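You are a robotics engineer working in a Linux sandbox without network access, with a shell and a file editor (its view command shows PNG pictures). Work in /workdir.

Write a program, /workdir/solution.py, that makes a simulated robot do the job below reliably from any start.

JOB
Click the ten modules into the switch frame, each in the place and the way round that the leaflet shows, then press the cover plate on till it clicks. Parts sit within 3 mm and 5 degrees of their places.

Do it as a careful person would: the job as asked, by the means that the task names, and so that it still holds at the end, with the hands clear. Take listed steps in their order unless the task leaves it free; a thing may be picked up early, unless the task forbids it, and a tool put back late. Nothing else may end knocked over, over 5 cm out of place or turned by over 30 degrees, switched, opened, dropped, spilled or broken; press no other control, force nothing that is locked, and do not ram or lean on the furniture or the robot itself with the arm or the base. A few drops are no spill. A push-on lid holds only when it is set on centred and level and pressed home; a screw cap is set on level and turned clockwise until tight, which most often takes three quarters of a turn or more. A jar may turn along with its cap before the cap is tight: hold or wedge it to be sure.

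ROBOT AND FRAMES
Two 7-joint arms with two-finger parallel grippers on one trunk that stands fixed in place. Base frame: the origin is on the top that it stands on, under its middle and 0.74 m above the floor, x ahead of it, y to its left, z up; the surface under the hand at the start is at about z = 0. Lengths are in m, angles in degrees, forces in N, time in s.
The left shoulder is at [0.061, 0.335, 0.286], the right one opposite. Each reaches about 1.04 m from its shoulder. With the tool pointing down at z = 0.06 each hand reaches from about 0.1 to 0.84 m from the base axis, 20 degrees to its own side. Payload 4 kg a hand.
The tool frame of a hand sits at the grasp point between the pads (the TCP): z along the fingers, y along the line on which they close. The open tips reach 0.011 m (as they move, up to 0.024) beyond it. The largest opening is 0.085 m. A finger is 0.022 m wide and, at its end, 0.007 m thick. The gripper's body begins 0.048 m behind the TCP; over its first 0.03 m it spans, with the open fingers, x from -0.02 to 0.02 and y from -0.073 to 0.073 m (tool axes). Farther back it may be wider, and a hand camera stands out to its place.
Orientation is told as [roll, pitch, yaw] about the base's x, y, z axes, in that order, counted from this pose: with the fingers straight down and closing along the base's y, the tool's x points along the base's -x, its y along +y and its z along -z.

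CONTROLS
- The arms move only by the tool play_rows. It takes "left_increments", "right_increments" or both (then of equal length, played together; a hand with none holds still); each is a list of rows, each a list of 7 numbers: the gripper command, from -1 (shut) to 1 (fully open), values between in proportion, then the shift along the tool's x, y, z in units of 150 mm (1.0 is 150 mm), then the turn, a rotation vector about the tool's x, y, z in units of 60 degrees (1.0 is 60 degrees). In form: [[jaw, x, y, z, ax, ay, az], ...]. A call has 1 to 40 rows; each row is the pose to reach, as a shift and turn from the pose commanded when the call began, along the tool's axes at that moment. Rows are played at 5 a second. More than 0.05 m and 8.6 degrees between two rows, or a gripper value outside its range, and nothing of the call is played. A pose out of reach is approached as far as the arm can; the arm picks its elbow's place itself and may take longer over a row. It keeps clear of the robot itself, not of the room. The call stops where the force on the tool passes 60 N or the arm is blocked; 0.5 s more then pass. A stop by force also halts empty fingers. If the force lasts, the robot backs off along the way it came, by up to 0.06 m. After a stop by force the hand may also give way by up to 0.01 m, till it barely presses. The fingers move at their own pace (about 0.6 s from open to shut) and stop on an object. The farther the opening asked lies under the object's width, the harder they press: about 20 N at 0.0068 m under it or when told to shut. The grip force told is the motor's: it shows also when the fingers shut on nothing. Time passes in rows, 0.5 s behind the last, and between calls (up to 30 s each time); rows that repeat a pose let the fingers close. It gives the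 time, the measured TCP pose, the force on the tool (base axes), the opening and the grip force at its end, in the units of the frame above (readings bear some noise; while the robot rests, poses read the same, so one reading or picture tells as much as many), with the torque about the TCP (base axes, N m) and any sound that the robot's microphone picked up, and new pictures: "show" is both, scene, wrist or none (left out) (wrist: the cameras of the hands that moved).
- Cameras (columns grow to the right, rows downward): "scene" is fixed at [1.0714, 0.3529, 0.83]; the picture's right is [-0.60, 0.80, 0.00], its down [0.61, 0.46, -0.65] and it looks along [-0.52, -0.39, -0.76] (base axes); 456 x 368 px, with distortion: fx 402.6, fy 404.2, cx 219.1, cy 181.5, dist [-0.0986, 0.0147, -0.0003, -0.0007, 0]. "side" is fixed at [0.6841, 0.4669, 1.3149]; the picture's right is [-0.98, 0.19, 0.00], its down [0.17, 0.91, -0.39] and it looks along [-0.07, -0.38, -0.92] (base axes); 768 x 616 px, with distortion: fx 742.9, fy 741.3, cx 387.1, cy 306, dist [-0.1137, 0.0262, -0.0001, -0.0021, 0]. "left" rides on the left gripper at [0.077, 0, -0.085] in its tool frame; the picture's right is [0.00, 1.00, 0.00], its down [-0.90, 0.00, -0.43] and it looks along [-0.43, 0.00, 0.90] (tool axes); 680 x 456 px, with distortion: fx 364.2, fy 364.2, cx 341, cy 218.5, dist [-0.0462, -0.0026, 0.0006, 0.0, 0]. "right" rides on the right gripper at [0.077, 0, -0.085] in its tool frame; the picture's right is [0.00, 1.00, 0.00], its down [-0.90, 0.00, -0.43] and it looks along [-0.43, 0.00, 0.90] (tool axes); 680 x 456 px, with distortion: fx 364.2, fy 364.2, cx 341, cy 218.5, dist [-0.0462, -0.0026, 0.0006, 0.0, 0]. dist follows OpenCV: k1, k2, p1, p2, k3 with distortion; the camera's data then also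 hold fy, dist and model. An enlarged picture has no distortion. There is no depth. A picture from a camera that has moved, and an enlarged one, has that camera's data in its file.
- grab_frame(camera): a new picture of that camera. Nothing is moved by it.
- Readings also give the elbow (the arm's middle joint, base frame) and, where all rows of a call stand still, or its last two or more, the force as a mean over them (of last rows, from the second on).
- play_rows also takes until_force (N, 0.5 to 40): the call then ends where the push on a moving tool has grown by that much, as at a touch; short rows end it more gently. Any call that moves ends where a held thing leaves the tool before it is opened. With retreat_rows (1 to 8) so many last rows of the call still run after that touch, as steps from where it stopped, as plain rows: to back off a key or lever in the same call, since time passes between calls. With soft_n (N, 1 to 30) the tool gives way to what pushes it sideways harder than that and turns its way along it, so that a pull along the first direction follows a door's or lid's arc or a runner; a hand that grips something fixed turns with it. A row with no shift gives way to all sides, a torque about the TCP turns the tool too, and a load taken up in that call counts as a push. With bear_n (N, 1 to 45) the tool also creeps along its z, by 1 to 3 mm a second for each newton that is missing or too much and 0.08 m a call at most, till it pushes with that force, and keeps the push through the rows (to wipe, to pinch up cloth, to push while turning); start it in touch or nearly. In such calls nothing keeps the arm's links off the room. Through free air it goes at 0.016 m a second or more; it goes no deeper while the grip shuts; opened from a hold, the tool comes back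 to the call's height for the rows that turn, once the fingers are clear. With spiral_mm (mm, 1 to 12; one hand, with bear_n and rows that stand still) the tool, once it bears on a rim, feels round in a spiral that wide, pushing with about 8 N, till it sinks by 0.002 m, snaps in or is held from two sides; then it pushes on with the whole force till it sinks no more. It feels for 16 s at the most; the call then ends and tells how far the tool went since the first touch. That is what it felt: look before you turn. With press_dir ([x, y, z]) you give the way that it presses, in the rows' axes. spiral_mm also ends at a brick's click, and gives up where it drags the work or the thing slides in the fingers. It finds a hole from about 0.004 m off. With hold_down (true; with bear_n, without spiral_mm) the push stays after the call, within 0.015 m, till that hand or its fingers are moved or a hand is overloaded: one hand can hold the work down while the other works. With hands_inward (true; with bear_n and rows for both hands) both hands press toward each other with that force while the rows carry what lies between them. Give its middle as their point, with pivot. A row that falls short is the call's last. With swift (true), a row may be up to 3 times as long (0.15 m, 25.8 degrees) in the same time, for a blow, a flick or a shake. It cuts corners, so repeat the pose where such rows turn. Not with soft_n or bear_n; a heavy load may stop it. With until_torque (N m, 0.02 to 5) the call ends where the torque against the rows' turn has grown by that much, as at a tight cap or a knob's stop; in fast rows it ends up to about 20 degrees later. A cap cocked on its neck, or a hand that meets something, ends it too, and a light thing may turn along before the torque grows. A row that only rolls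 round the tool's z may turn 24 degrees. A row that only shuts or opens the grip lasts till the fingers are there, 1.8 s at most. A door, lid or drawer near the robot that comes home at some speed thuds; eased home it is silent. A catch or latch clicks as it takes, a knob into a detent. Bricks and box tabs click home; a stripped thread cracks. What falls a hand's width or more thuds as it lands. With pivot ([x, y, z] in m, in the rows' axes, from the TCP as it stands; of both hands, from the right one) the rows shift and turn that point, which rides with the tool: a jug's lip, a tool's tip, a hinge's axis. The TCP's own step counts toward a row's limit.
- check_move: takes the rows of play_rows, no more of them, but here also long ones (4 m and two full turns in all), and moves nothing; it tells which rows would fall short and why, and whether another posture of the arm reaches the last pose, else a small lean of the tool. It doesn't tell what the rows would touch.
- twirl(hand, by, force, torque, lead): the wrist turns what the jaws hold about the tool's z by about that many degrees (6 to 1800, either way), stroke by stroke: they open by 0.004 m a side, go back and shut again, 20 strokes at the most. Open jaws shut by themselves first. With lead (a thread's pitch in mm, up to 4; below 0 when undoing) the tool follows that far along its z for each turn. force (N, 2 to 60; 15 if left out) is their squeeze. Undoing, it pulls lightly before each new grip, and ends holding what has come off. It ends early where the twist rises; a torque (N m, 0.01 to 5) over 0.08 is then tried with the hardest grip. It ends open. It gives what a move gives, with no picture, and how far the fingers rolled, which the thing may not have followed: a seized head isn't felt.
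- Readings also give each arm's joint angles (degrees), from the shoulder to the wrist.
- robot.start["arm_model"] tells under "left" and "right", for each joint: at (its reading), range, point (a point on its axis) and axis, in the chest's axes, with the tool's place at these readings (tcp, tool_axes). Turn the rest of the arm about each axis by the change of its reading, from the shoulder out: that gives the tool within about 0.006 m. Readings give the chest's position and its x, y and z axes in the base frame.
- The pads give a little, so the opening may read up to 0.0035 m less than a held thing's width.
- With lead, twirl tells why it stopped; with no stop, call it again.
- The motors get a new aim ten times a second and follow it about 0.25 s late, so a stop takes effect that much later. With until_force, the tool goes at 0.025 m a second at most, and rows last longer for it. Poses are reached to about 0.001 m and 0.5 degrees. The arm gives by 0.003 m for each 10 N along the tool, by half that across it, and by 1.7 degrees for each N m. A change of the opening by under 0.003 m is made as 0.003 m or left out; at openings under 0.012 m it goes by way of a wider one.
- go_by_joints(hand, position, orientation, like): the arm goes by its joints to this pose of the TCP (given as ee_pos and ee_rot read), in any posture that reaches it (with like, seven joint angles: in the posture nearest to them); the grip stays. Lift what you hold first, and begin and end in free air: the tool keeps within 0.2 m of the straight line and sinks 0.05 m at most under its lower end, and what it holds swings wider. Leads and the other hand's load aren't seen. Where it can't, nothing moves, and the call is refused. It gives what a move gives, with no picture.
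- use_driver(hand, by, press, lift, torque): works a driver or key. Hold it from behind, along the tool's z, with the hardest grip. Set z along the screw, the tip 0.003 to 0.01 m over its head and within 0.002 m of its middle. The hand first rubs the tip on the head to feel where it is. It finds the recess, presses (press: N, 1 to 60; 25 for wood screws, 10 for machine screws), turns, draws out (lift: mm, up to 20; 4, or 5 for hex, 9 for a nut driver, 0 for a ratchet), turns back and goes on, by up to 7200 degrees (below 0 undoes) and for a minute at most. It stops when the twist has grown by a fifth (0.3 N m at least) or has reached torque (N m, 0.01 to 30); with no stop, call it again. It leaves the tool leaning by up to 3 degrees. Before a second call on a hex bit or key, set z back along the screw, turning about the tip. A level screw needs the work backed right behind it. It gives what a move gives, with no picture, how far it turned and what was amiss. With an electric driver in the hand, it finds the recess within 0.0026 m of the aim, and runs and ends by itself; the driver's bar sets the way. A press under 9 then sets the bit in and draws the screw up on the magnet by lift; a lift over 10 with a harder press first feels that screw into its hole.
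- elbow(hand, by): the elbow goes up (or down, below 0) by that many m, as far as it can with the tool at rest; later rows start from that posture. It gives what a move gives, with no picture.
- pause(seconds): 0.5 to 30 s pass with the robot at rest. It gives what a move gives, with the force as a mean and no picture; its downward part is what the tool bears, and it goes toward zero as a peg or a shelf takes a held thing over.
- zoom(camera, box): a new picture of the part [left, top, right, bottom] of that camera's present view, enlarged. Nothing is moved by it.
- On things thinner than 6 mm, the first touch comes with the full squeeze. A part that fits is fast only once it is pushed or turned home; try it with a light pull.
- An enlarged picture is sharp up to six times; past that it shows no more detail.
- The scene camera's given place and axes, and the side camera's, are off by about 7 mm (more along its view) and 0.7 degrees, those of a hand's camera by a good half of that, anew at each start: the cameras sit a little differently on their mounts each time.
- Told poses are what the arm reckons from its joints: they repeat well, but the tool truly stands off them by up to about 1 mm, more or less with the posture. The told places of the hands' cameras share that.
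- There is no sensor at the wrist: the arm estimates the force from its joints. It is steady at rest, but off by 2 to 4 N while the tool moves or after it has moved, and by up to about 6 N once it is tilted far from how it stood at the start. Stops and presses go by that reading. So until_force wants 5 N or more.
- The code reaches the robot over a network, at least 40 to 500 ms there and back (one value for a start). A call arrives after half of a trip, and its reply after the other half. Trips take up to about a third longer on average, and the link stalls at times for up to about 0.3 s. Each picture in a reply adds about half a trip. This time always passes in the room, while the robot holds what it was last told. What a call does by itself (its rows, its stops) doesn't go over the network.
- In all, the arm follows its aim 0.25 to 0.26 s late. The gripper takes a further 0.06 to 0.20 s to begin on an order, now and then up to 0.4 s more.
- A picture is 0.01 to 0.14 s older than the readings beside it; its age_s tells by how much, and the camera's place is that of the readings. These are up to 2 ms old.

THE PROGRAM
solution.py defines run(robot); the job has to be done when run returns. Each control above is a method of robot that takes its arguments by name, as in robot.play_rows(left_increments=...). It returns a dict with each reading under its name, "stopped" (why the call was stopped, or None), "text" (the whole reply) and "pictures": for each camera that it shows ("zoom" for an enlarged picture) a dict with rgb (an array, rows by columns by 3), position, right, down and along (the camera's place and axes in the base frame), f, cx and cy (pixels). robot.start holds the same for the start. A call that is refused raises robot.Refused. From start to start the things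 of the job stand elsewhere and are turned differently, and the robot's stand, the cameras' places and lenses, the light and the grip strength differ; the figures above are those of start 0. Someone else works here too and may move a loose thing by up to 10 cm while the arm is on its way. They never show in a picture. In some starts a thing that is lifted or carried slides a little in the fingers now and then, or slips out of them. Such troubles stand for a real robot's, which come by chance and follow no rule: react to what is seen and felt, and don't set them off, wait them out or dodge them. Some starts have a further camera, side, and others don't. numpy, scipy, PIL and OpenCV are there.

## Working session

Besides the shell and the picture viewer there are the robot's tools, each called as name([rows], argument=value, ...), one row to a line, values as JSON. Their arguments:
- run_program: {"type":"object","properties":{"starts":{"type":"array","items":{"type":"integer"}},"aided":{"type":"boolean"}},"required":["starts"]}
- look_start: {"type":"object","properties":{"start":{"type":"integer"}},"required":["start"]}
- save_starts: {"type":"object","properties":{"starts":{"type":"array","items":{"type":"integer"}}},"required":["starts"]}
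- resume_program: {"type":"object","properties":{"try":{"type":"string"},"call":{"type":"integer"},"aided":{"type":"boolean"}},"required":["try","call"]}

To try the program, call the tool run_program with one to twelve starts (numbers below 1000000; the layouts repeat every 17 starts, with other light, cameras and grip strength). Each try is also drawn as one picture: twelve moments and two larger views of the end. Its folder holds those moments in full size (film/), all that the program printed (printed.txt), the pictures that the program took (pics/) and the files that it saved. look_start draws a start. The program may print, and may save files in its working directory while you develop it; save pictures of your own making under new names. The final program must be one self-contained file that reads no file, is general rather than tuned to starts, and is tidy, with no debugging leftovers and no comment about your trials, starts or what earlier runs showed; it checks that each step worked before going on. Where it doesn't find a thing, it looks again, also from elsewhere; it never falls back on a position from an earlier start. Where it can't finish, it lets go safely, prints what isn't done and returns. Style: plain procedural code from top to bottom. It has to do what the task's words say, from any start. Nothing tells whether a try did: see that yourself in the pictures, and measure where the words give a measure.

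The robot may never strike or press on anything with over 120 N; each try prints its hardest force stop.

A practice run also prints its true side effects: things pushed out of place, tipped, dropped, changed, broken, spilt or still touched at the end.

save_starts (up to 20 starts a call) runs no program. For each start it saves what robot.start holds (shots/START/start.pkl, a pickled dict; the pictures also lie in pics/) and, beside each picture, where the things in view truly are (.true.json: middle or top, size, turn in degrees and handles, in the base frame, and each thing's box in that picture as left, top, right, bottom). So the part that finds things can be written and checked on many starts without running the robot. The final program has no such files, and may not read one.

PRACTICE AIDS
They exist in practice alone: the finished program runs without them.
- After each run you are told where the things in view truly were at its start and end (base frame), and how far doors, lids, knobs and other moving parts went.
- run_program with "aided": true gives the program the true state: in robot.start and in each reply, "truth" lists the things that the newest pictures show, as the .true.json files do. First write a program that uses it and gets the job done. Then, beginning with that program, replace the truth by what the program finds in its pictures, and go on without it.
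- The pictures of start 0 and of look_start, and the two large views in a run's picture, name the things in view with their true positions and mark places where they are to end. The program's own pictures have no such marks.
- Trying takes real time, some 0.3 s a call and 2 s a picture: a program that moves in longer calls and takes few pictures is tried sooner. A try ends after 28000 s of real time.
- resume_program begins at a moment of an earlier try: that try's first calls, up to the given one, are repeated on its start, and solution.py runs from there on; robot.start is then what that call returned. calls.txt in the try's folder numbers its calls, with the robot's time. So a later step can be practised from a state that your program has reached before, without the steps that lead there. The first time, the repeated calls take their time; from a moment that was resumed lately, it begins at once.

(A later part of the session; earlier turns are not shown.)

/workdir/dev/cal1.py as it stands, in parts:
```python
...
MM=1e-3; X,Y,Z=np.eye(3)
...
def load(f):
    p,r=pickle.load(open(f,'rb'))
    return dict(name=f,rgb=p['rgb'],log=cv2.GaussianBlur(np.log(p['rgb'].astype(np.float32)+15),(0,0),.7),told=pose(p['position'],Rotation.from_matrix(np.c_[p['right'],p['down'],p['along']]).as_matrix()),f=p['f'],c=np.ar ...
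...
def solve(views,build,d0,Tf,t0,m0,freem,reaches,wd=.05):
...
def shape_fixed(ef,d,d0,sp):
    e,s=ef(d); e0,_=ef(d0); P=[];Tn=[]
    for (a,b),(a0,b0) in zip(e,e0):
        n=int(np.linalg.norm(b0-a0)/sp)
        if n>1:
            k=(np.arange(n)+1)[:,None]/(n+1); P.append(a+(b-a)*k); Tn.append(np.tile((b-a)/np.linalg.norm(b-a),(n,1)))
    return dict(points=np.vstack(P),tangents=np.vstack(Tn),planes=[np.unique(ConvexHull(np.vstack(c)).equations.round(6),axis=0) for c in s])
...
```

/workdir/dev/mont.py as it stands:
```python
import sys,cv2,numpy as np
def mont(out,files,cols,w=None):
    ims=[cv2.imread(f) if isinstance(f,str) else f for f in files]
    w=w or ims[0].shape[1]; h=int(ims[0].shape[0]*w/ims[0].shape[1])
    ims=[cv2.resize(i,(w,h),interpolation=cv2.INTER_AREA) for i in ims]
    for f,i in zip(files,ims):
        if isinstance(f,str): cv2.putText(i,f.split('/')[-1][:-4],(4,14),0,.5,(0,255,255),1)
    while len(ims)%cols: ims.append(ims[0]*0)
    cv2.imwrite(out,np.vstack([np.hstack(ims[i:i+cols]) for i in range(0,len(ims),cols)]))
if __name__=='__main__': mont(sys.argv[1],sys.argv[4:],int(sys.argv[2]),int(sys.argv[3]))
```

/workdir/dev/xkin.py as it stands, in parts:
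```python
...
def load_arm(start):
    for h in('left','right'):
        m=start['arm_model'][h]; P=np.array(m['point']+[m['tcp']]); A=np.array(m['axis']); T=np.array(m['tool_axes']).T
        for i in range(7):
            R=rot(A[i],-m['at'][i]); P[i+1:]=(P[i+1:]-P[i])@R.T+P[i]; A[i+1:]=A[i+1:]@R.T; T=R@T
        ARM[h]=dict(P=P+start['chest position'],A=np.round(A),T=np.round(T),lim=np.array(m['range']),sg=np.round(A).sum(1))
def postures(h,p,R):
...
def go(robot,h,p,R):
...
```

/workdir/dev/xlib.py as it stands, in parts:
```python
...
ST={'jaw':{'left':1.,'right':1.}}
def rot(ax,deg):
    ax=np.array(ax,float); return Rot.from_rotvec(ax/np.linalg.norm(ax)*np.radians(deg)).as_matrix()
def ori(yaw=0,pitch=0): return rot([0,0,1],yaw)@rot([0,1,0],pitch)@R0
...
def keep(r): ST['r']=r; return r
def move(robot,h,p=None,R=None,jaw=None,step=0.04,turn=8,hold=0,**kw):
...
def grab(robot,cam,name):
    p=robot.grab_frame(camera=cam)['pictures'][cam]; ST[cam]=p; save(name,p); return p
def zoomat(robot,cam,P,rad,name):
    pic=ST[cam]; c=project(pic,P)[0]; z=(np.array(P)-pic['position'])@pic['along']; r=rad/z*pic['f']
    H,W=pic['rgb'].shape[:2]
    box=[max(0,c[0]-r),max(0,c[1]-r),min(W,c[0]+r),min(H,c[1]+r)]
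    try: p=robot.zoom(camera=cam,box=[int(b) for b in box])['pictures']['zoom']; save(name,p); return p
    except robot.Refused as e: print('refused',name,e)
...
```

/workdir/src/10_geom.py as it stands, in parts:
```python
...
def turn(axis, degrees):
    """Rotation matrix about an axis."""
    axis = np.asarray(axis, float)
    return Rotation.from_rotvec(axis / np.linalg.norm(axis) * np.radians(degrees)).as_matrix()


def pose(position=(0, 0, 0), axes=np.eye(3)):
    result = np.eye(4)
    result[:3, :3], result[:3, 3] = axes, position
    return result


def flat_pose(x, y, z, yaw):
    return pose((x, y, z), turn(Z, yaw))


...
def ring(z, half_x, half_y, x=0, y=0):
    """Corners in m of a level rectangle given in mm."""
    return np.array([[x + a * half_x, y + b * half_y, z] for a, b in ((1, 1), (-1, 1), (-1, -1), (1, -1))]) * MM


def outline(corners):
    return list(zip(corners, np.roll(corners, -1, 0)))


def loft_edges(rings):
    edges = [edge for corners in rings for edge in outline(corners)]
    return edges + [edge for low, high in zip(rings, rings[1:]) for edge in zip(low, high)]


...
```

View /workdir/view/a.png

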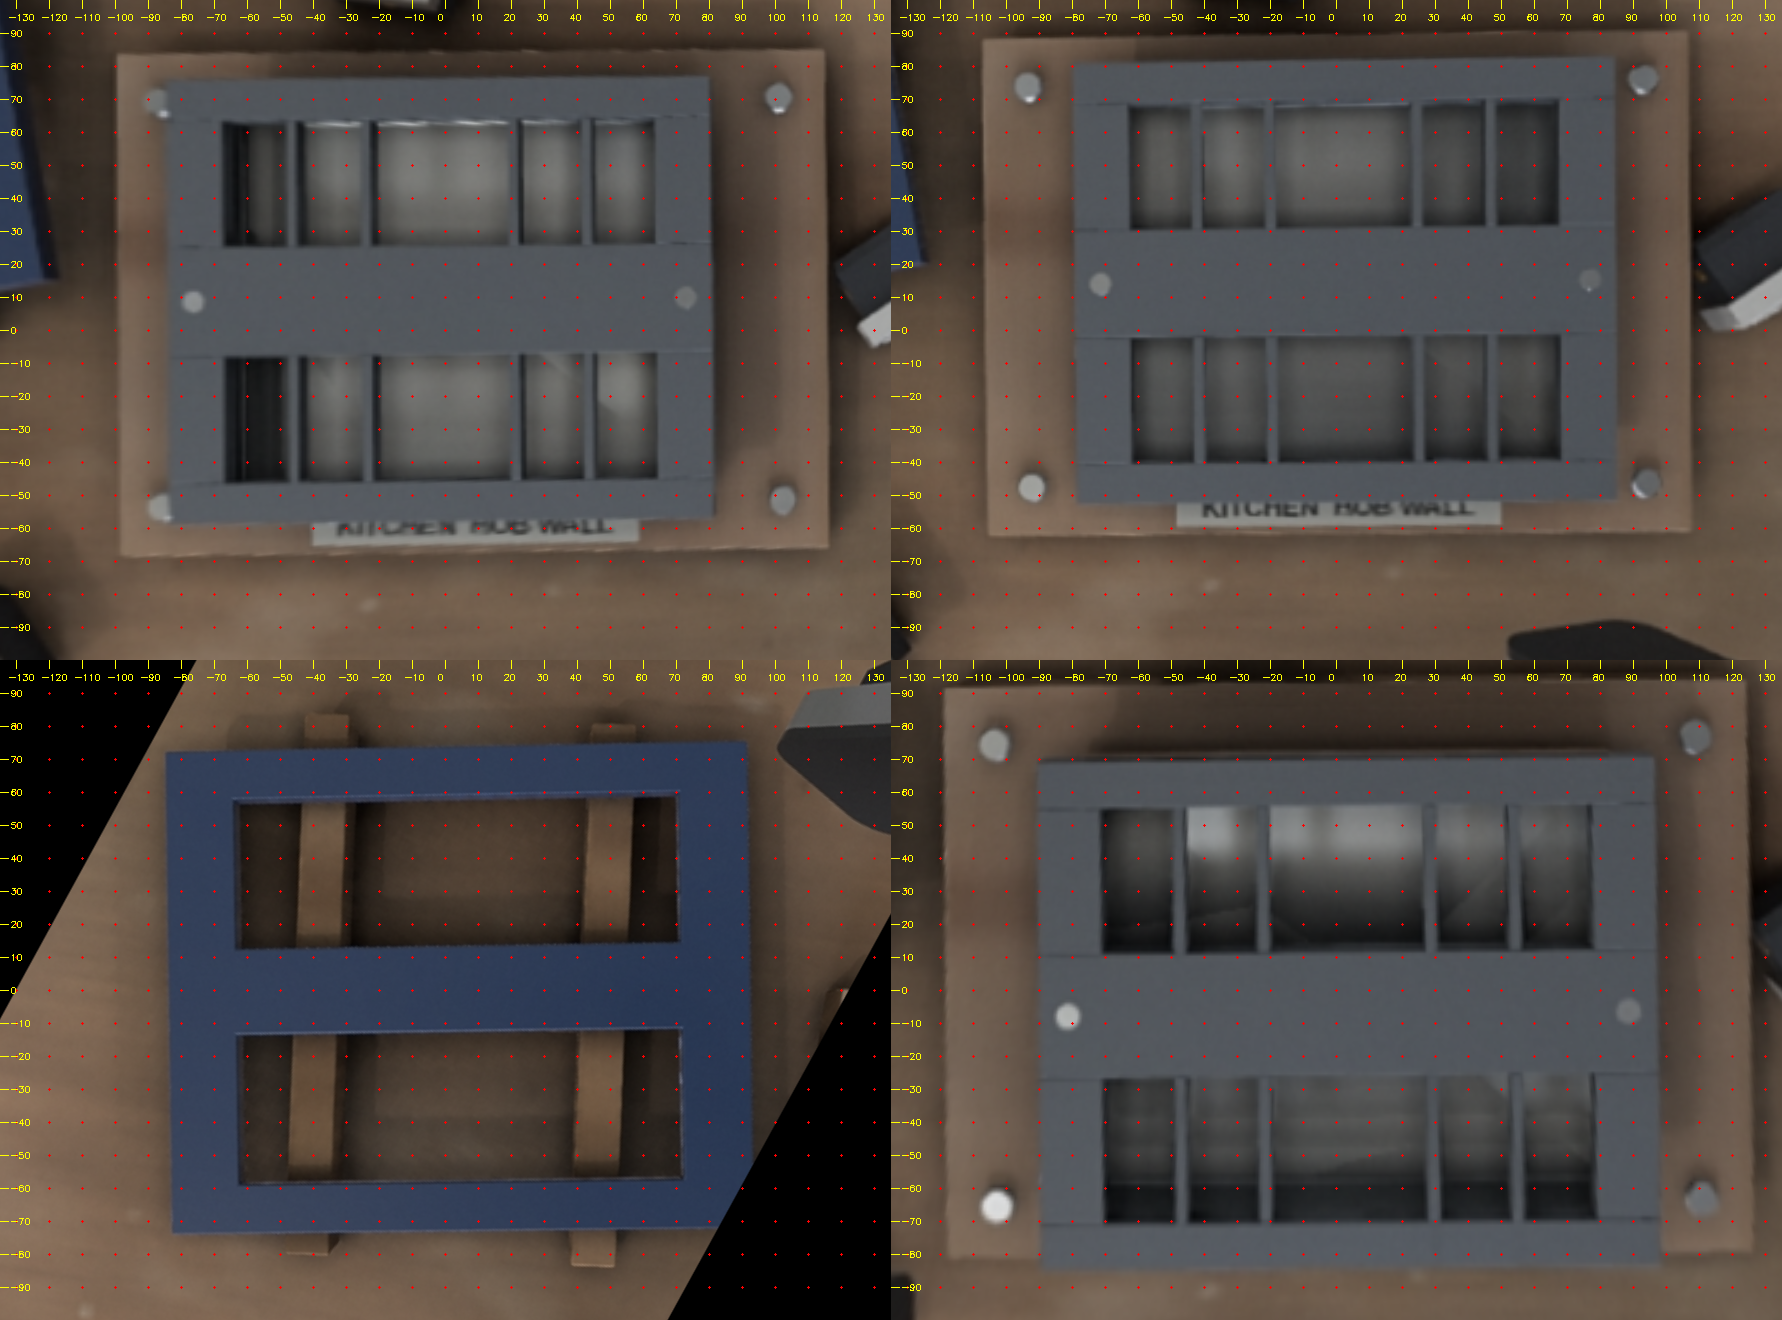

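```bash
cd /workdir; python3 dev/cal1.py
```

```text
dims [83.19 68.23 36.1  19.44  9.74 21.02 33.89 56.44  5.3 ] T [619.71  22.89  48.41 179.77] mount [-0.51  0.65 -3.07  0.6  -0.49  0.69]
[[-0.1 -0.1  0.2  0.2 -0.1  0. ]
 [ 0.1 -0.1 -0.1  0.   0.   0.2]
 [-0.   0.2  0.2  0.  -0.2 -0. ]
 [-0.1 -0.1  0.2  0.3 -0.   0.1]
 [ 0.1  0.2  0.   0.3 -0.1 -0. ]
 [ 0.  -0.1  0.  -0.  -0.  -0.3]
 [-0.  -0.2 -0.4  0.4 -0.1 -0. ]
 [ 0.1  0.1 -0.1  0.1  0.   0.1]]
```

```bash
cd /workdir; cat > dev/cal2.py <<'E'
from cal1 import *
from mont import mont
m0=np.array([-0.51,0.65,-2.6,0.6,-0.49,0.69])
def mod_e(d):
    bx,by,ch,cx,cy,fz,fx,fy,tz,tc=d
    body=[ring(0,bx-cx,by-cy),ring(ch,bx,by),ring(fz,bx,by)]; fl=[ring(fz,fx,fy),ring(tz,fx,fy),ring(31,fx-tc,fy-tc)]
    return loft_edges(body)+loft_edges(fl),[body,fl,[ring(31,8.5,18),ring(33,8.5,18)]]
views=[load(f'runs/003_start0/mz{n}.pkl') for n in range(8,13)]+[load(f'runs/006_start0/mz{n}.pkl') for n in(0,2,3,4)]
def Tf(t): return pose(t[:3]*MM,turn(Z,t[3])@turn(Y,t[4]))@pose([0,0,-.0175])
x,ims=solve(views,lambda d,d0:shape_fixed(mod_e,d,d0,.002),[9.4,19,4,1.5,1.5,22,11,22.5,30,.8],Tf,[421,175,11,231,85],m0,False,[2,1.5,1,.7,.5,.4,.3,.25])
def cov_e(d):
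    hx,hy,row,wx,wy,th=d
    so=[[ring(0,hx,hy),ring(-th,hx,hy)]]; e=loft_edges(so[0])
    for y in(-row,row): e+=outline(ring(0,wx,wy,0,y))
    return e,so
views=[load(f'runs/006_start0/cz{n}.pkl') for n in range(4)]+[load(f'runs/005_start0/cz{n}.pkl') for n in range(3)]
x,im2=solve(views,lambda d,d0:shape_fixed(cov_e,d,d0,.006),[89,74,36,68,23,8],lambda t:flat_pose(*(t[:3]*MM),t[3]),[858,-45,26,-171],m0,False,[3,2,1.5,1,.7,.5,.4])
mont('view/a.png',ims[:6]+im2[:3],3,560)
E
python3 dev/cal2.py
```

```text
dims [ 9.32 18.99  3.99  1.58  1.59 21.88 11.01 22.31 30.1   0.97] T [420.86 175.16  11.85 230.96  84.55] mount [-0.51  0.65 -2.6   0.6  -0.49  0.69]
[[-0.3 -0.2  0.  -0.1  0.1 -0. ]
 [ 0.4 -0.8  0.2 -0.2 -0.  -0. ]
 [-0.6 -0.3  0.2  0.   0.2 -0. ]
 [ 0.4  0.4  0.2  0.2 -0.1 -0. ]
 [-0.7  0.3  0.1  0.2  0.2  0.1]
 [ 0.1  0.2 -0.2  0.2 -0.1 -0.1]
 [ 0.2  0.3 -0.3 -0.1  0.  -0.1]
 [ 0.4  0.2 -0.   0.  -0.1 -0. ]
 [ 0.2 -0.1 -0.2 -0.1  0.  -0.1]]
dims [88.99 74.09 36.15 67.98 22.82  7.31] T [ 857.83  -44.01   26.39 -170.87] mount [-0.51  0.65 -2.6   0.6  -0.49  0.69]
[[-0.3  0.4  0.4 -0.2 -0.   0.3]
 [ 0.1 -0.1 -0.2  0.  -0.9 -0.1]
 [-0.1 -0.1  0.   0.1 -0.3 -0.1]
 [ 0.2  0.2 -0.  -0.2 -0.7  0.2]
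 [-0.2  0.3  0.2 -0.3  0.2  0.2]
 [ 0.  -0.3  0.2 -0.4  1.1 -0. ]
 [ 0.2 -0.4 -0.6 -0.7  0.4 -0.4]]
```

View /workdir/view/a.png

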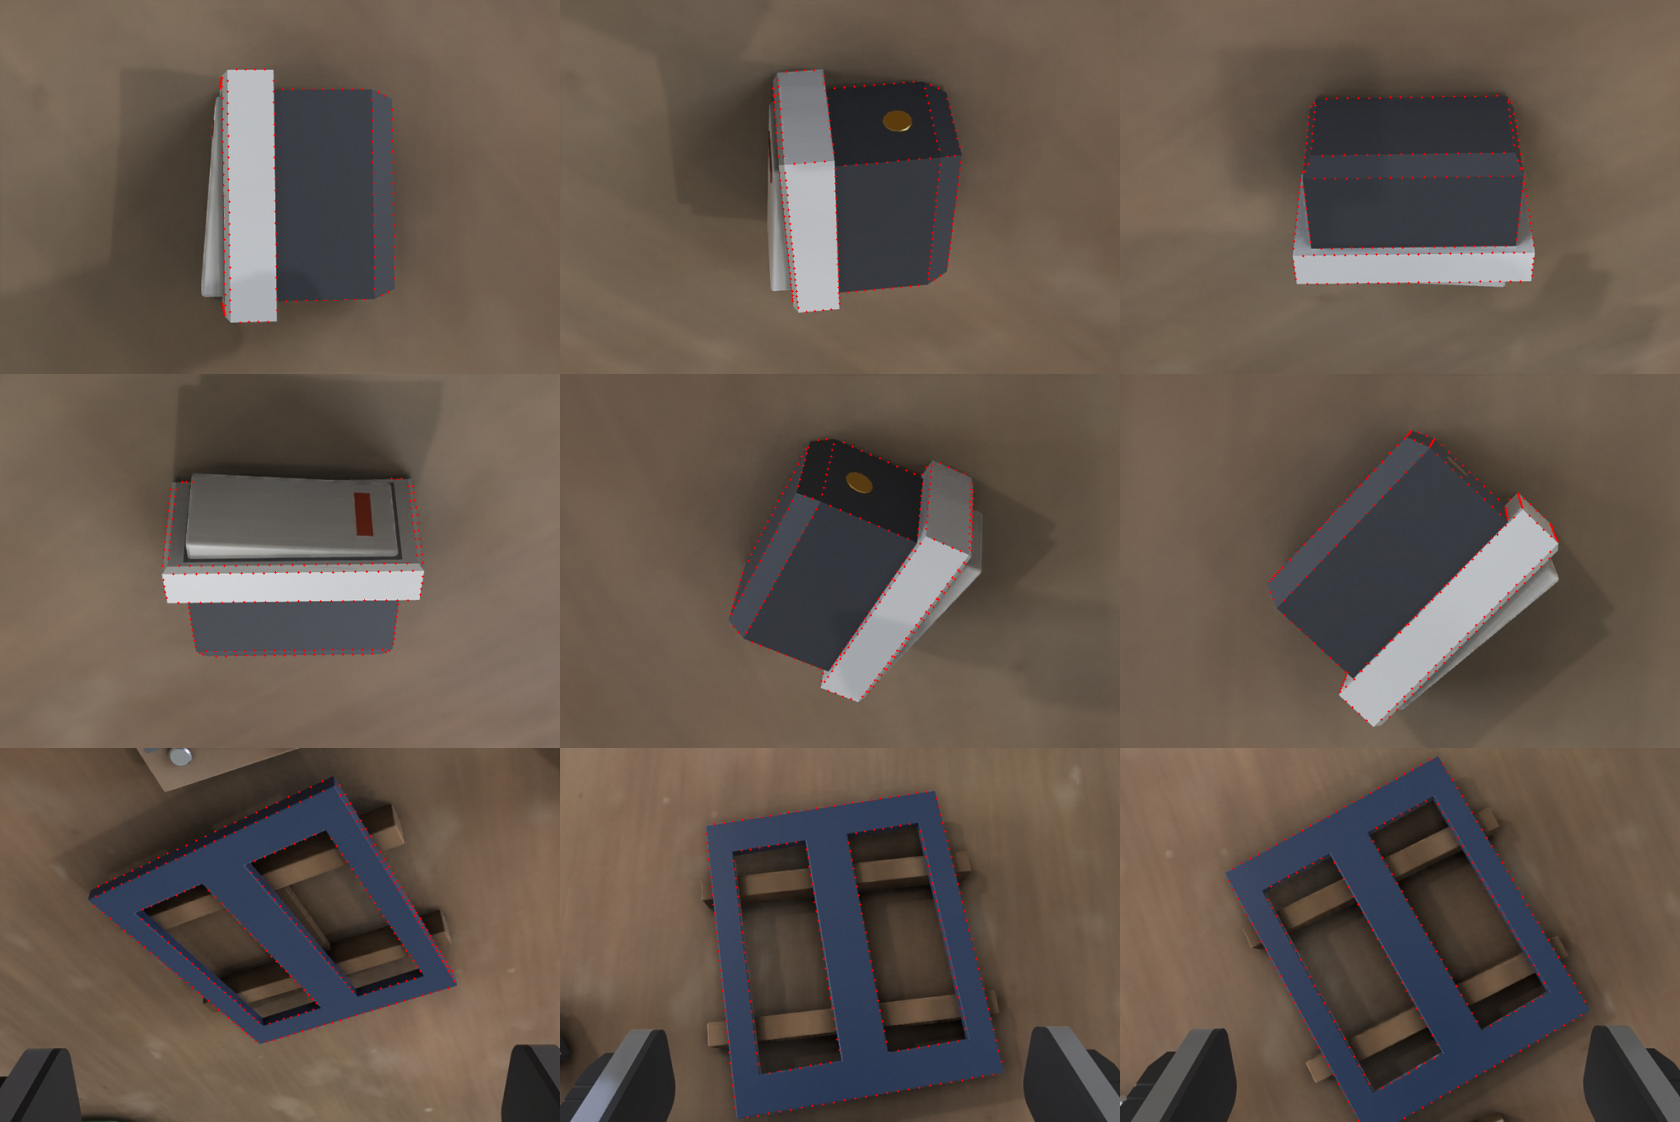

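```bash
cd /workdir; cat dev/xlib.py dev/xkin.py > solution.py; cat >> solution.py <<'E'
def J(mm): return mm/85.2*2-1
def txt(): 
    print('   >>',[l for l in ST['r']['text'].split('\n') if not l.startswith(('right_','chest','left_el','left_j','left_mo','left_ee_rot'))])
def run(robot):
    keep(robot.start); ST['side']=robot.start['pictures']['side']; load_arm(robot.start)
    go(robot,'right',[.25,-.25,.35],ori(0,0))
    h='left'
    for g in (45,26,0):
        go(robot,h,[.52,.22,.04],ori(180,0)); move(robot,h,jaw=J(g),hold=2)
        move(robot,h,[.52,.22,.012],step=.001,until_force=6); txt()
        keep(robot.pause(seconds=.5)); txt()
        move(robot,h,[.52,.22,.04])
    Rm=rot([0,0,1],231)@rot([0,1,0],84.6); pm=np.array([.42086,.17516,.0113])-Rm[:,2]*.0175
    TIP=.022
    RG=rot([0,1,0],-45)@np.diag([1.,-1,-1]); pG=np.array([0,0,.0265])-RG[:,2]*TIP
    for fl in (np.eye(3),rot([0,0,1],180)):
        R=Rm@RG@fl; p=pm+Rm@pG; print(R[:,2],R[:,0],len(postures(h,p,R)))
    fl=rot([0,0,1],180) if (Rm@RG)[2,0]>0 else np.eye(3)
    RG=RG@fl; R=Rm@RG
    move(robot,h,[.5,.2,.16],jaw=J(60))
    go(robot,h,p+[0,0,.08],R); grab(robot,h,'a0')
    move(robot,h,p+[0,0,.02],R); move(robot,h,p,R,step=.01,hold=1); grab(robot,h,'a1')
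    move(robot,h,jaw=-1); txt(); grab(robot,h,'a2')
    move(robot,h,p+[0,0,.08],R,step=.02); txt(); grab(robot,h,'a3'); zoomat(robot,h,pose(h)[0]+R[:,2]*.025,.035,'az3')
    Rm=rot([0,0,1],0); pm=np.array([.55,.22,0]); R=Rm@RG; p=pm+Rm@pG
    go(robot,h,p+[0,0,.08],R); txt(); grab(robot,h,'a4');zoomat(robot,h,pose(h)[0]+R[:,2]*.025,.035,'az4')
    move(robot,h,p+[0,0,.008],R); move(robot,h,p+[0,0,-.003],R,step=.002,until_force=5); txt()
    move(robot,h,jaw=J(60)); txt(); move(robot,h,p+[0,0,.08],R,step=.02); grab(robot,h,'a5')
    R=ori(180,0); p=pm+[0,0,.0235+TIP]
    go(robot,h,p+[0,0,.05],R); grab(robot,h,'a6'); zoomat(robot,h,pm+[0,0,.02],.035,'az6')
    move(robot,h,p,R,step=.015,hold=1); move(robot,h,jaw=-1); txt()
    move(robot,h,p+[0,0,.1],R,step=.02); grab(robot,h,'a7');zoomat(robot,h,pose(h)[0]+R[:,2]*.025,.035,'az7')
    Rf=rot([0,0,1],179.8); ps=np.array([.6197,.0229,.0484])+Rf@[.05625,.036,0]
    R=ori(179.8,0); p=ps+[0,0,.0015+TIP]
    go(robot,h,p+[0,0,.05],R); move(robot,h,p+[0,0,.028],R); move(robot,h,p+[0,0,.028],R); grab(robot,h,'a8');zoomat(robot,h,ps+[0,0,.01],.045,'az8')
    move(robot,h,p+[0,0,-.003],R,step=.003,until_force=8); txt()
    for k in range(3):
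        move(robot,h,pose(h)[0]-[0,0,.006],R,step=.001,until_force=15); txt()
        keep(robot.pause(seconds=.5)); txt()
        if 'click' in ST['r']['text']: break
    move(robot,h,jaw=J(60)); txt(); move(robot,h,p+[0,0,.05],R,step=.02); txt(); grab(robot,h,'a9');zoomat(robot,h,ps,.045,'az9')
    move(robot,h,jaw=-1); move(robot,h,p+[0,0,.02],R); move(robot,h,bear_n=30,hold=8); txt(); move(robot,h,p+[0,0,.05],R); txt()
E
```

```text
(no output)
```

run_program(starts=[0])

```text
start 0: the program ran to its end; ended at 102 s after 63 calls; force stops 0; side effects: none; picture: runs/007_start0/film.png
truly, at the start (base frame, m): light switch middle [0.473, 0.016, 0.011], turned -56.0 degrees; light switch middle [0.421, 0.175, 0.011], turned 51.0 degrees; fan regulator middle [0.649, -0.1, 0.022], turned -8.0 degrees; light switch middle [0.278, 0.123, 0.011], turned -32.0 degrees; light switch middle [0.671, -0.198, 0.011], turned -153.0 degrees; power switch middle [0.264, -0.028, 0.011], turned 156.0 degrees; indicator module middle [0.572, -0.186, 0.011], turned 115.0 degrees; socket module middle [0.799, 0.147, 0.016], turned 34.0 degrees; blank module middle [0.458, -0.158, 0.01], turned 66.0 degrees; charger module middle [0.386, -0.086, 0.01], turned -154.0 degrees; cover plate middle [0.858, -0.045, 0.022], turned -171.0 degrees; leaflet middle [0.62, -0.346, 0.133], turned -180.0 degrees; insulating tape roll middle [0.16, -0.378, 0.009], turned -180.0 degrees
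truly, at the end (base frame, m): light switch middle [0.473, 0.016, 0.011], turned -56.0 degrees; light switch middle [0.558, -0.014, 0.057], turned -180.0 degrees; fan regulator middle [0.649, -0.1, 0.022], turned -8.0 degrees; light switch middle [0.278, 0.123, 0.011], turned -32.0 degrees; light switch middle [0.671, -0.198, 0.011], turned -153.0 degrees; power switch middle [0.264, -0.028, 0.011], turned 156.0 degrees; indicator module middle [0.572, -0.186, 0.011], turned 115.0 degrees; socket module middle [0.799, 0.147, 0.016], turned 34.0 degrees; blank module middle [0.458, -0.158, 0.01], turned 66.0 degrees; charger module middle [0.386, -0.086, 0.01], turned -154.0 degrees; cover plate middle [0.858, -0.045, 0.022], turned -171.0 degrees; batten rest middle [0.858, -0.045, 0.009], turned -174.0 degrees; leaflet middle [0.62, -0.346, 0.133], turned -180.0 degrees; insulating tape roll middle [0.16, -0.378, 0.009], turned -180.0 degrees
43, 0.0935]', 'left_contact_force: [-2.8, 3.2, 18.1]', 'left_mean force: [-3.01, 3.41, 18.09]', 'left_finger_gap: 0.0445', 'left_finger_force: 20.1']
left to [ 0.5647 -0.0143  0.0875] err [-1.3 -0.2  0.8] 0.24 J [40.2, 52.2, 12.7, 66.3, -11.4, 62.6, -26.9] F [-5.0, 3.8, 19.7] gap 0.0445 None
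   >> ['t: 91.5', 'left_ee_pos: [0.5634, -0.0145, 0.0883]', 'left_contact_force: [-5.0, 3.8, 19.7]', 'left_finger_gap: 0.0445', 'left_finger_force: 19.6', "left joints allow a turn about the tool's z of: [240.0, -170.0]"]
   >> ['t: 92.7', 'left_ee_pos: [0.5619, -0.0144, 0.0858]', 'left_contact_force: [-5.1, 3.2, 17.4]', 'left_mean force: [-5.4, 3.37, 17.58]', 'left_finger_gap: 0.0445', 'left_finger_force: 19.7']
left to [ 0.5619 -0.0144  0.0858] err [ 0.   0.  -0.2] 0.1 J [40.2, 52.6, 12.6, 65.8, -11.3, 63.2, -26.9] F [0.7, 0.4, 0.3] gap 0.0595 None
   >> ['t: 94.2', 'left_ee_pos: [0.5619, -0.0144, 0.0856]', 'left_contact_force: [0.7, 0.4, 0.3]', 'left_mean force: [0.6, 0.7, 0.67]', 'left_finger_gap: 0.0595', 'left_finger_force: 0.1', "left joints allow a turn about the tool's z of: [240.0, -170.0]"]
left to [ 0.5633 -0.0129  0.1219] err [  1.    1.2 -10.1] 0.3 J [39.8, 50.5, 12.7, 64.9, -11.0, 65.6, -26.7] F [0.3, -0.8, 0.6] gap 0.0595 None
   >> ['t: 95.3', 'left_ee_pos: [0.5643, -0.0117, 0.1118]', 'left_contact_force: [0.3, -0.8, 0.6]', 'left_finger_gap: 0.0595', 'left_finger_force: 0.1', "left joints allow a turn about the tool's z of: [230.0, -170.0]"]
left to [ 0.5643 -0.0117  0.1118] err [0.3 0.  0. ] 0.0 J [39.8, 50.6, 12.7, 64.9, -11.0, 65.7, -26.7] F [0.4, -0.5, 0.4] gap 0.0 None
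left to [ 0.5633 -0.0129  0.0919] err [0.3 0.3 2.8] 0.1 J [40.0, 51.7, 12.6, 66.0, -11.0, 63.5, -26.9] F [1.0, 1.8, 6.5] gap 0.0 None
left to [ 0.5636 -0.0126  0.0947] err [ 3.1 -1.4 -1.4] 0.37 J [39.9, 51.9, 12.4, 65.7, -11.0, 63.1, -26.8] F [-2.8, 4.1, 30.1] gap 0.0 None
   >> ['t: 100.8', 'left_ee_pos: [0.5667, -0.014, 0.0933]', 'left_contact_force: [-2.8, 4.1, 30.1]', 'left_mean force: [-2.34, 3.59, 25.51]', 'left_finger_gap: 0.0', 'left_finger_force: 10.3', "left joints allow a turn about the tool's z of: [240.0, -170.0]"]
left to [ 0.5633 -0.0129  0.1219] err [ -4.    1.3 -20.1] 0.46 J [40.3, 50.8, 12.7, 66.5, -10.8, 64.0, -27.6] F [0.7, 0.5, -1.0] gap 0.0 None
   >> ['t: 101.7', 'left_ee_pos: [0.5593, -0.0116, 0.1018]', 'left_contact_force: [0.7, 0.5, -1.0]', 'left_finger_gap: 0.0', 'left_finger_force: 15.3', "left joints allow a turn about the tool's z of: [240.0, -170.0]"]
```

```bash
cd /workdir; R=$(ls -d runs/*|tail -1); cat $R/printed.txt | sed 's/left_//g; s/J \[[^]]*\]//' | cut -c1-400 | head -70; python3 dev/mont.py view/a.png 4 450 $R/a?.png $R/az?.png
```

```text
right go [ 0.25 -0.25  0.35] dt 2.4 dq 33.0 err [0.  0.3 0.2] 0.1 d q [ -3. -16. -18. 111.  -5.  84. 166.] None
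left go [0.52 0.22 0.04] dt 8.9 dq 160.0 err [-0.1 -0.3  0.2] 0.3 d q [ 13.  42.   0. 100.   0.  38. -13.] None
left to [0.5199 0.2197 0.0402] err [ 0.1  0.  -0.1] 0.0  F [1.3, -0.1, 2.1] gap 0.0452 None
left to [0.52  0.22  0.012] err [-0.1 -0.2  9.7] 0.22  F [1.1, 0.4, 2.7] gap 0.0456 stopped in row 23 (left hand): the force on the tool changed by as much as was asked; the commanded pose now lies on the row's line, as far along as the tool got
   >> ['t: 18.4', 'ee_pos: [0.5199, 0.2198, 0.0217]', 'contact_force: [1.1, 0.4, 2.7]', 'finger_gap: 0.0456', 'finger_force: 0.8', "left joints allow a turn about the tool's z of: [240.0, -210.0]", "stopped in row 23 (left hand): the force on the tool changed by as much as was asked; the commanded pose now lies on the row's line, as far along as the tool got"]
   >> ['t: 19.6', 'ee_pos: [0.52, 0.2197, 0.0217]', 'contact_force: [1.3, 0.4, 2.4]', 'mean force: [1.28, 0.37, 2.47]', 'finger_gap: 0.0452', 'finger_force: 0.5']
left to [0.52 0.22 0.04] err [-0.1  0.5  0. ] 0.0  F [1.8, 0.4, -0.5] gap 0.0452 None
left go [0.52 0.22 0.04] dt 1.0 dq 1.0 err [-0.1  0.4  0.3] 0.1 d q [ 13.  42.   0. 100.   0.  38. -13.] None
left to [0.5199 0.2204 0.0403] err [ 0.5 -0.6  0.2] 0.0  F [1.7, 1.0, -0.1] gap 0.0264 None
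left to [0.52  0.22  0.012] err [-0.3  0.2 11.9] 0.0  F [1.7, 1.1, 1.5] gap 0.0264 stopped in row 21 (left hand): the force on the tool changed by as much as was asked; the commanded pose now lies on the row's line, as far along as the tool got
   >> ['t: 27.9', 'ee_pos: [0.5197, 0.2202, 0.0239]', 'contact_force: [1.7, 1.1, 1.5]', 'finger_gap: 0.0264', 'finger_force: 0.1', "left joints allow a turn about the tool's z of: [240.0, -210.0]", "stopped in row 21 (left hand): the force on the tool changed by as much as was asked; the commanded pose now lies on the row's line, as far along as the tool got"]
   >> ['t: 29.1', 'ee_pos: [0.5197, 0.2202, 0.0239]', 'contact_force: [1.7, 1.1, 1.0]', 'mean force: [1.76, 1.08, 1.08]', 'finger_gap: 0.0264', 'finger_force: 0.1']
left to [0.52 0.22 0.04] err [0.2 0.  0.6] 0.1  F [2.8, 1.0, 0.2] gap 0.0264 None
left go [0.52 0.22 0.04] dt 1.0 dq 1.0 err [0.2 0.  0.2] 0.1 d q [ 13.  42.   0. 100.   0.  38. -13.] None
left to [0.5202 0.22   0.0402] err [0. 0. 0.] 0.0  F [2.4, 1.0, 0.1] gap 0.0 None
left to [0.52  0.22  0.012] err [ 0.1  0.1 11.9] 0.0  F [1.6, 0.0, 2.6] gap 0.0 stopped in row 19 (left hand): the force on the tool changed by as much as was asked; the commanded pose now lies on the row's line, as far along as the tool got
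   >> ['t: 36.9', 'ee_pos: [0.5201, 0.2201, 0.0239]', 'contact_force: [1.6, 0.0, 2.6]', 'finger_gap: 0.0', 'finger_force: 15.0', "left joints allow a turn about the tool's z of: [240.0, -210.0]", "stopped in row 19 (left hand): the force on the tool changed by as much as was asked; the commanded pose now lies on the row's line, as far along as the tool got"]
   >> ['t: 38.1', 'ee_pos: [0.5202, 0.2201, 0.0239]', 'contact_force: [1.6, 0.1, 2.5]', 'mean force: [1.56, 0.04, 2.51]', 'finger_gap: 0.0', 'finger_force: 14.0']
left to [0.52 0.22 0.04] err [-0.7  0.1  0.2] 0.1  F [1.4, -0.4, -0.8] gap 0.0 None
[ 0.40114391  0.49537148 -0.77051324] [-0.4848997  -0.59880125 -0.63742399] 52
[ 0.40114391  0.49537148 -0.77051324] [0.4848997  0.59880125 0.63742399] 52
left to [0.5  0.2  0.16] err [ 0.6 -0.6 -0.2] 0.32  F [2.2, 0.9, -0.3] gap 0.0601 None
left go [0.406 0.157 0.109] dt 3.4 dq 50.0 err [ 0.   0.4 -0.5] 0.25 d q [ 56.  36.   0. 116.  49.  53.  34.] None
left to [0.4064 0.1573 0.0491] err [ 0.3 -0.2 -0.2] 0.1  F [0.4, 0.0, -0.2] gap 0.0601 None
left to [0.4064 0.1573 0.0291] err [-0.7 -0.3  0.6] 0.1  F [2.5, 0.8, 1.0] gap 0.0601 None
left to [0.4057 0.157  0.0297] err [-0.3  0.2  0.7] 0.59  F [2.5, 1.1, 0.7] gap 0.0449 None
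   >> ['t: 48.7', 'ee_pos: [0.4054, 0.1572, 0.0304]', 'contact_force: [2.5, 1.1, 0.7]', 'mean force: [2.45, 1.03, 1.19]', 'finger_gap: 0.0449', 'finger_force: 20.1', "left joints allow a turn about the tool's z of: [170.0, -300.0]"]
left to [0.4064 0.1573 0.1091] err [ 0.2 -0.5 -0.1] 0.41  F [1.1, 1.3, -1.9] gap 0.0449 None
   >> ['t: 50.5', 'ee_pos: [0.4066, 0.1568, 0.109]', 'contact_force: [1.1, 1.3, -1.9]', 'finger_gap: 0.0449', 'finger_force: 19.3', "left joints allow a turn about the tool's z of: [160.0, -300.0]"]
left go [0.534 0.22  0.122] dt 7.3 dq 88.0 err [-0.2 -0.4 -0.2] 0.3 d q [ 23.  30.   0. 138. -30. -34.   8.] None
   >> ['t: 57.8', 'ee_pos: [0.5342, 0.2196, 0.1219]', 'contact_force: [1.9, -2.2, -0.4]', 'finger_gap: 0.0449', 'finger_force: 19.9']
left to [0.5344 0.22   0.0501] err [ 0.1 -0.6 -0.4] 0.26  F [1.7, 0.0, 1.4] gap 0.0449 None
left to [0.5344 0.22   0.0391] err [-0.1  0.1  4. ] 0.43  F [0.9, -1.0, 2.2] gap 0.0449 stopped in row 6 (left hand): the force on the tool changed by as much as was asked; the commanded pose now lies on the row's line, as far along as the tool got
   >> ['t: 61.6', 'ee_pos: [0.5343, 0.2201, 0.0431]', 'contact_force: [0.9, -1.0, 2.2]', 'finger_gap: 0.0449', 'finger_force: 19.7', "left joints allow a turn about the tool's z of: [310.0, -260.0]", "stopped in row 6 (left hand): the force on the tool changed by as much as was asked; the commanded pose now lies on the row's line, as far along as the tool got"]
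left to [0.5343 0.2201 0.0431] err [0.2 0.  0. ] 0.52  F [1.2, -1.3, 1.4] gap 0.0595 None
   >> ['t: 62.7', 'ee_pos: [0.5345, 0.2201, 0.0431]', 'contact_force: [1.2, -1.3, 1.4]', 'mean force: [1.16, -1.17, 1.62]', 'finger_gap: 0.0595', 'finger_force: 0.0', "left joints allow a turn about the tool's z of: [310.0, -260.0]"]
left to [0.5344 0.22   0.1221] err [-0.   0.4 -0.3] 0.14  F [0.3, -0.7, -1.8] gap 0.0595 None
left go [0.55  0.22  0.096] dt 5.5 dq 84.0 err [0.5 0.  0. ] 0.28 d q [ 22.  40.  15.  92. -13.  50.  -2.] None
left to [0.55   0.22   0.0455] err [-0.6 -0.2 -0.1] 0.36  F [1.0, 1.9, 1.6] gap 0.0595 None
left to [0.5494 0.2198 0.0454] err [0.  0.  0.2] 0.1  F [0.9, 1.9, 1.6] gap 0.0445 None
   >> ['t: 73.8', 'ee_pos: [0.5494, 0.2198, 0.0456]', 'contact_force: [0.9, 1.9, 1.6]', 'mean force: [0.93, 1.97, 1.65]', 'finger_gap: 0.0445', 'finger_force: 19.3', "left joints allow a turn about the tool's z of: [240.0, -210.0]"]
left to [0.55   0.22   0.1455] err [ 0.2 -0.1  0.8] 0.2  F [1.2, 0.5, -0.4] gap 0.0445 None
left go [ 0.563 -0.013  0.122] dt 3.1 dq 25.0 err [-0.1 -0.6 -0.3] 0.0 d q [ 40.  50.  13.  64. -11.  67. -28.] None
left to [ 0.5633 -0.0129  0.0999] err [0.5 1.1 0.8] 0.0  F [0.7, 0.6, 0.6] gap 0.0445 None
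left to [ 0.5633 -0.0129  0.0999] err [ 0.1 -1.  -0.8] 0.0  F [1.4, 1.2, 0.8] gap 0.0445 None
left to [ 0.5633 -0.0129  0.0689] err [-0.  -0.5 24.6] 0.0  F [0.6, 1.0, 1.8] gap 0.0445 stopped in row 5 (left hand): the force on the tool changed by as much as was asked; the commanded pose now lies on the row's line, as far along as the tool got
   >> ['t: 82.8', 'ee_pos: [0.5633, -0.0134, 0.0935]', 'contact_force: [0.6, 1.0, 1.8]', 'finger_gap: 0.0445', 'finger_force: 19.3', "left joints allow a turn about the tool's z of: [240.0, -170.0]", "stopped in row 5 (left hand): the force on the tool changed by as much as was asked; the commanded pose now lies on the row's line, as far along as the tool got"]
left to [ 0.5633 -0.0134  0.0875] err [ 0.3 -0.2  5.9] 0.2  F [-2.0, 2.7, 10.7] gap 0.0445 None
   >> ['t: 84.9', 'ee_pos: [0.5636, -0.0136, 0.0934]', 'contact_force: [-2.0, 2.7, 10.7]', 'finger_gap: 0.0445', 'finger_force: 20.1', "left joints allow a turn about the tool's z of: [240.0, -170.0]"]
   >> ['t: 86.1', 'ee_pos: [0.5638, -0.0137, 0.0934]', 'contact_force: [-1.3, 2.0, 10.2]', 'mean force: [-1.27, 1.96, 9.64]', 'finger_gap: 0.0445', 'finger_force: 19.8']
left to [ 0.5638 -0.0137  0.0874] err [ 0.8 -0.5  6.1] 0.24  F [-3.7, 4.4, 18.1] gap 0.0445 None
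   >> ['t: 88.2', 'ee_pos: [0.5646, -0.0142, 0.0935]', 'contact_force: [-3.7, 4.4, 18.1]', 'finger_gap: 0.0445', 'finger_force: 19.6', "left joints allow a turn about the tool's z of: [240.0, -170.0]"]
   >> ['t: 89.4', 'ee_pos: [0.5647, -0.0143, 0.0935]', 'contact_force: [-2.8, 3.2, 18.1]', 'mean force: [-3.01, 3.41, 18.09]', 'finger_gap: 0.0445', 'finger_force: 20.1']
left to [ 0.5647 -0.0143  0.0875] err [-1.3 -0.2  0.8] 0.24  F [-5.0, 3.8, 19.7] gap 0.0445 None
   >> ['t: 91.5', 'ee_pos: [0.5634, -0.0145, 0.0883]', 'contact_force: [-5.0, 3.8, 19.7]', 'finger_gap: 0.0445', 'finger_force: 19.6', "left joints allow a turn about the tool's z of: [240.0, -170.0]"]
   >> ['t: 92.7', 'ee_pos: [0.5619, -0.0144, 0.0858]', 'contact_force: [-5.1, 3.2, 17.4]', 'mean force: [-5.4, 3.37, 17.58]', 'finger_gap: 0.0445', 'finger_force: 19.7']
left to [ 0.5619 -0.0144  0.0858] err [ 0.   0.  -0.2] 0.1  F [0.7, 0.4, 0.3] gap 0.0595 None
   >> ['t: 94.2', 'ee_pos: [0.5619, -0.0144, 0.0856]', 'contact_force: [0.7, 0.4, 0.3]', 'mean force: [0.6, 0.7, 0.67]', 'finger_gap: 0.0595', 'finger_force: 0.1', "left joints allow a turn about the tool's z of: [240.0, -170.0]"]
left to [ 0.5633 -0.0129  0.1219] err [  1.    1.2 -10.1] 0.3  F [0.3, -0.8, 0.6] gap 0.0595 None
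   >> ['t: 95.3', 'ee_pos: [0.5643, -0.0117, 0.1118]', 'contact_force: [0.3, -0.8, 0.6]', 'finger_gap: 0.0595', 'finger_force: 0.1', "left joints allow a turn about the tool's z of: [230.0, -170.0]"]
left to [ 0.5643 -0.0117  0.1118] err [0.3 0.  0. ] 0.0  F [0.4, -0.5, 0.4] gap 0.0 None
left to [ 0.5633 -0.0129  0.0919] err [0.3 0.3 2.8] 0.1  F [1.0, 1.8, 6.5] gap 0.0 None
left to [ 0.5636 -0.0126  0.0947] err [ 3.1 -1.4 -1.4] 0.37  F [-2.8, 4.1, 30.1] gap 0.0 None
   >> ['t: 100.8', 'ee_pos: [0.5667, -0.014, 0.0933]', 'contact_force: [-2.8, 4.1, 30.1]', 'mean force: [-2.34, 3.59, 25.51]', 'finger_gap: 0.0', 'finger_force: 10.3', "left joints allow a turn about the tool's z of: [240.0, -170.0]"]
left to [ 0.5633 -0.0129  0.1219] err [ -4.    1.3 -20.1] 0.46  F [0.7, 0.5, -1.0] gap 0.0 None
   >> ['t: 101.7', 'ee_pos: [0.5593, -0.0116, 0.1018]', 'contact_force: [0.7, 0.5, -1.0]', 'finger_gap: 0.0', 'finger_force: 15.3', "left joints allow a turn about the tool's z of: [240.0, -170.0]"]
```

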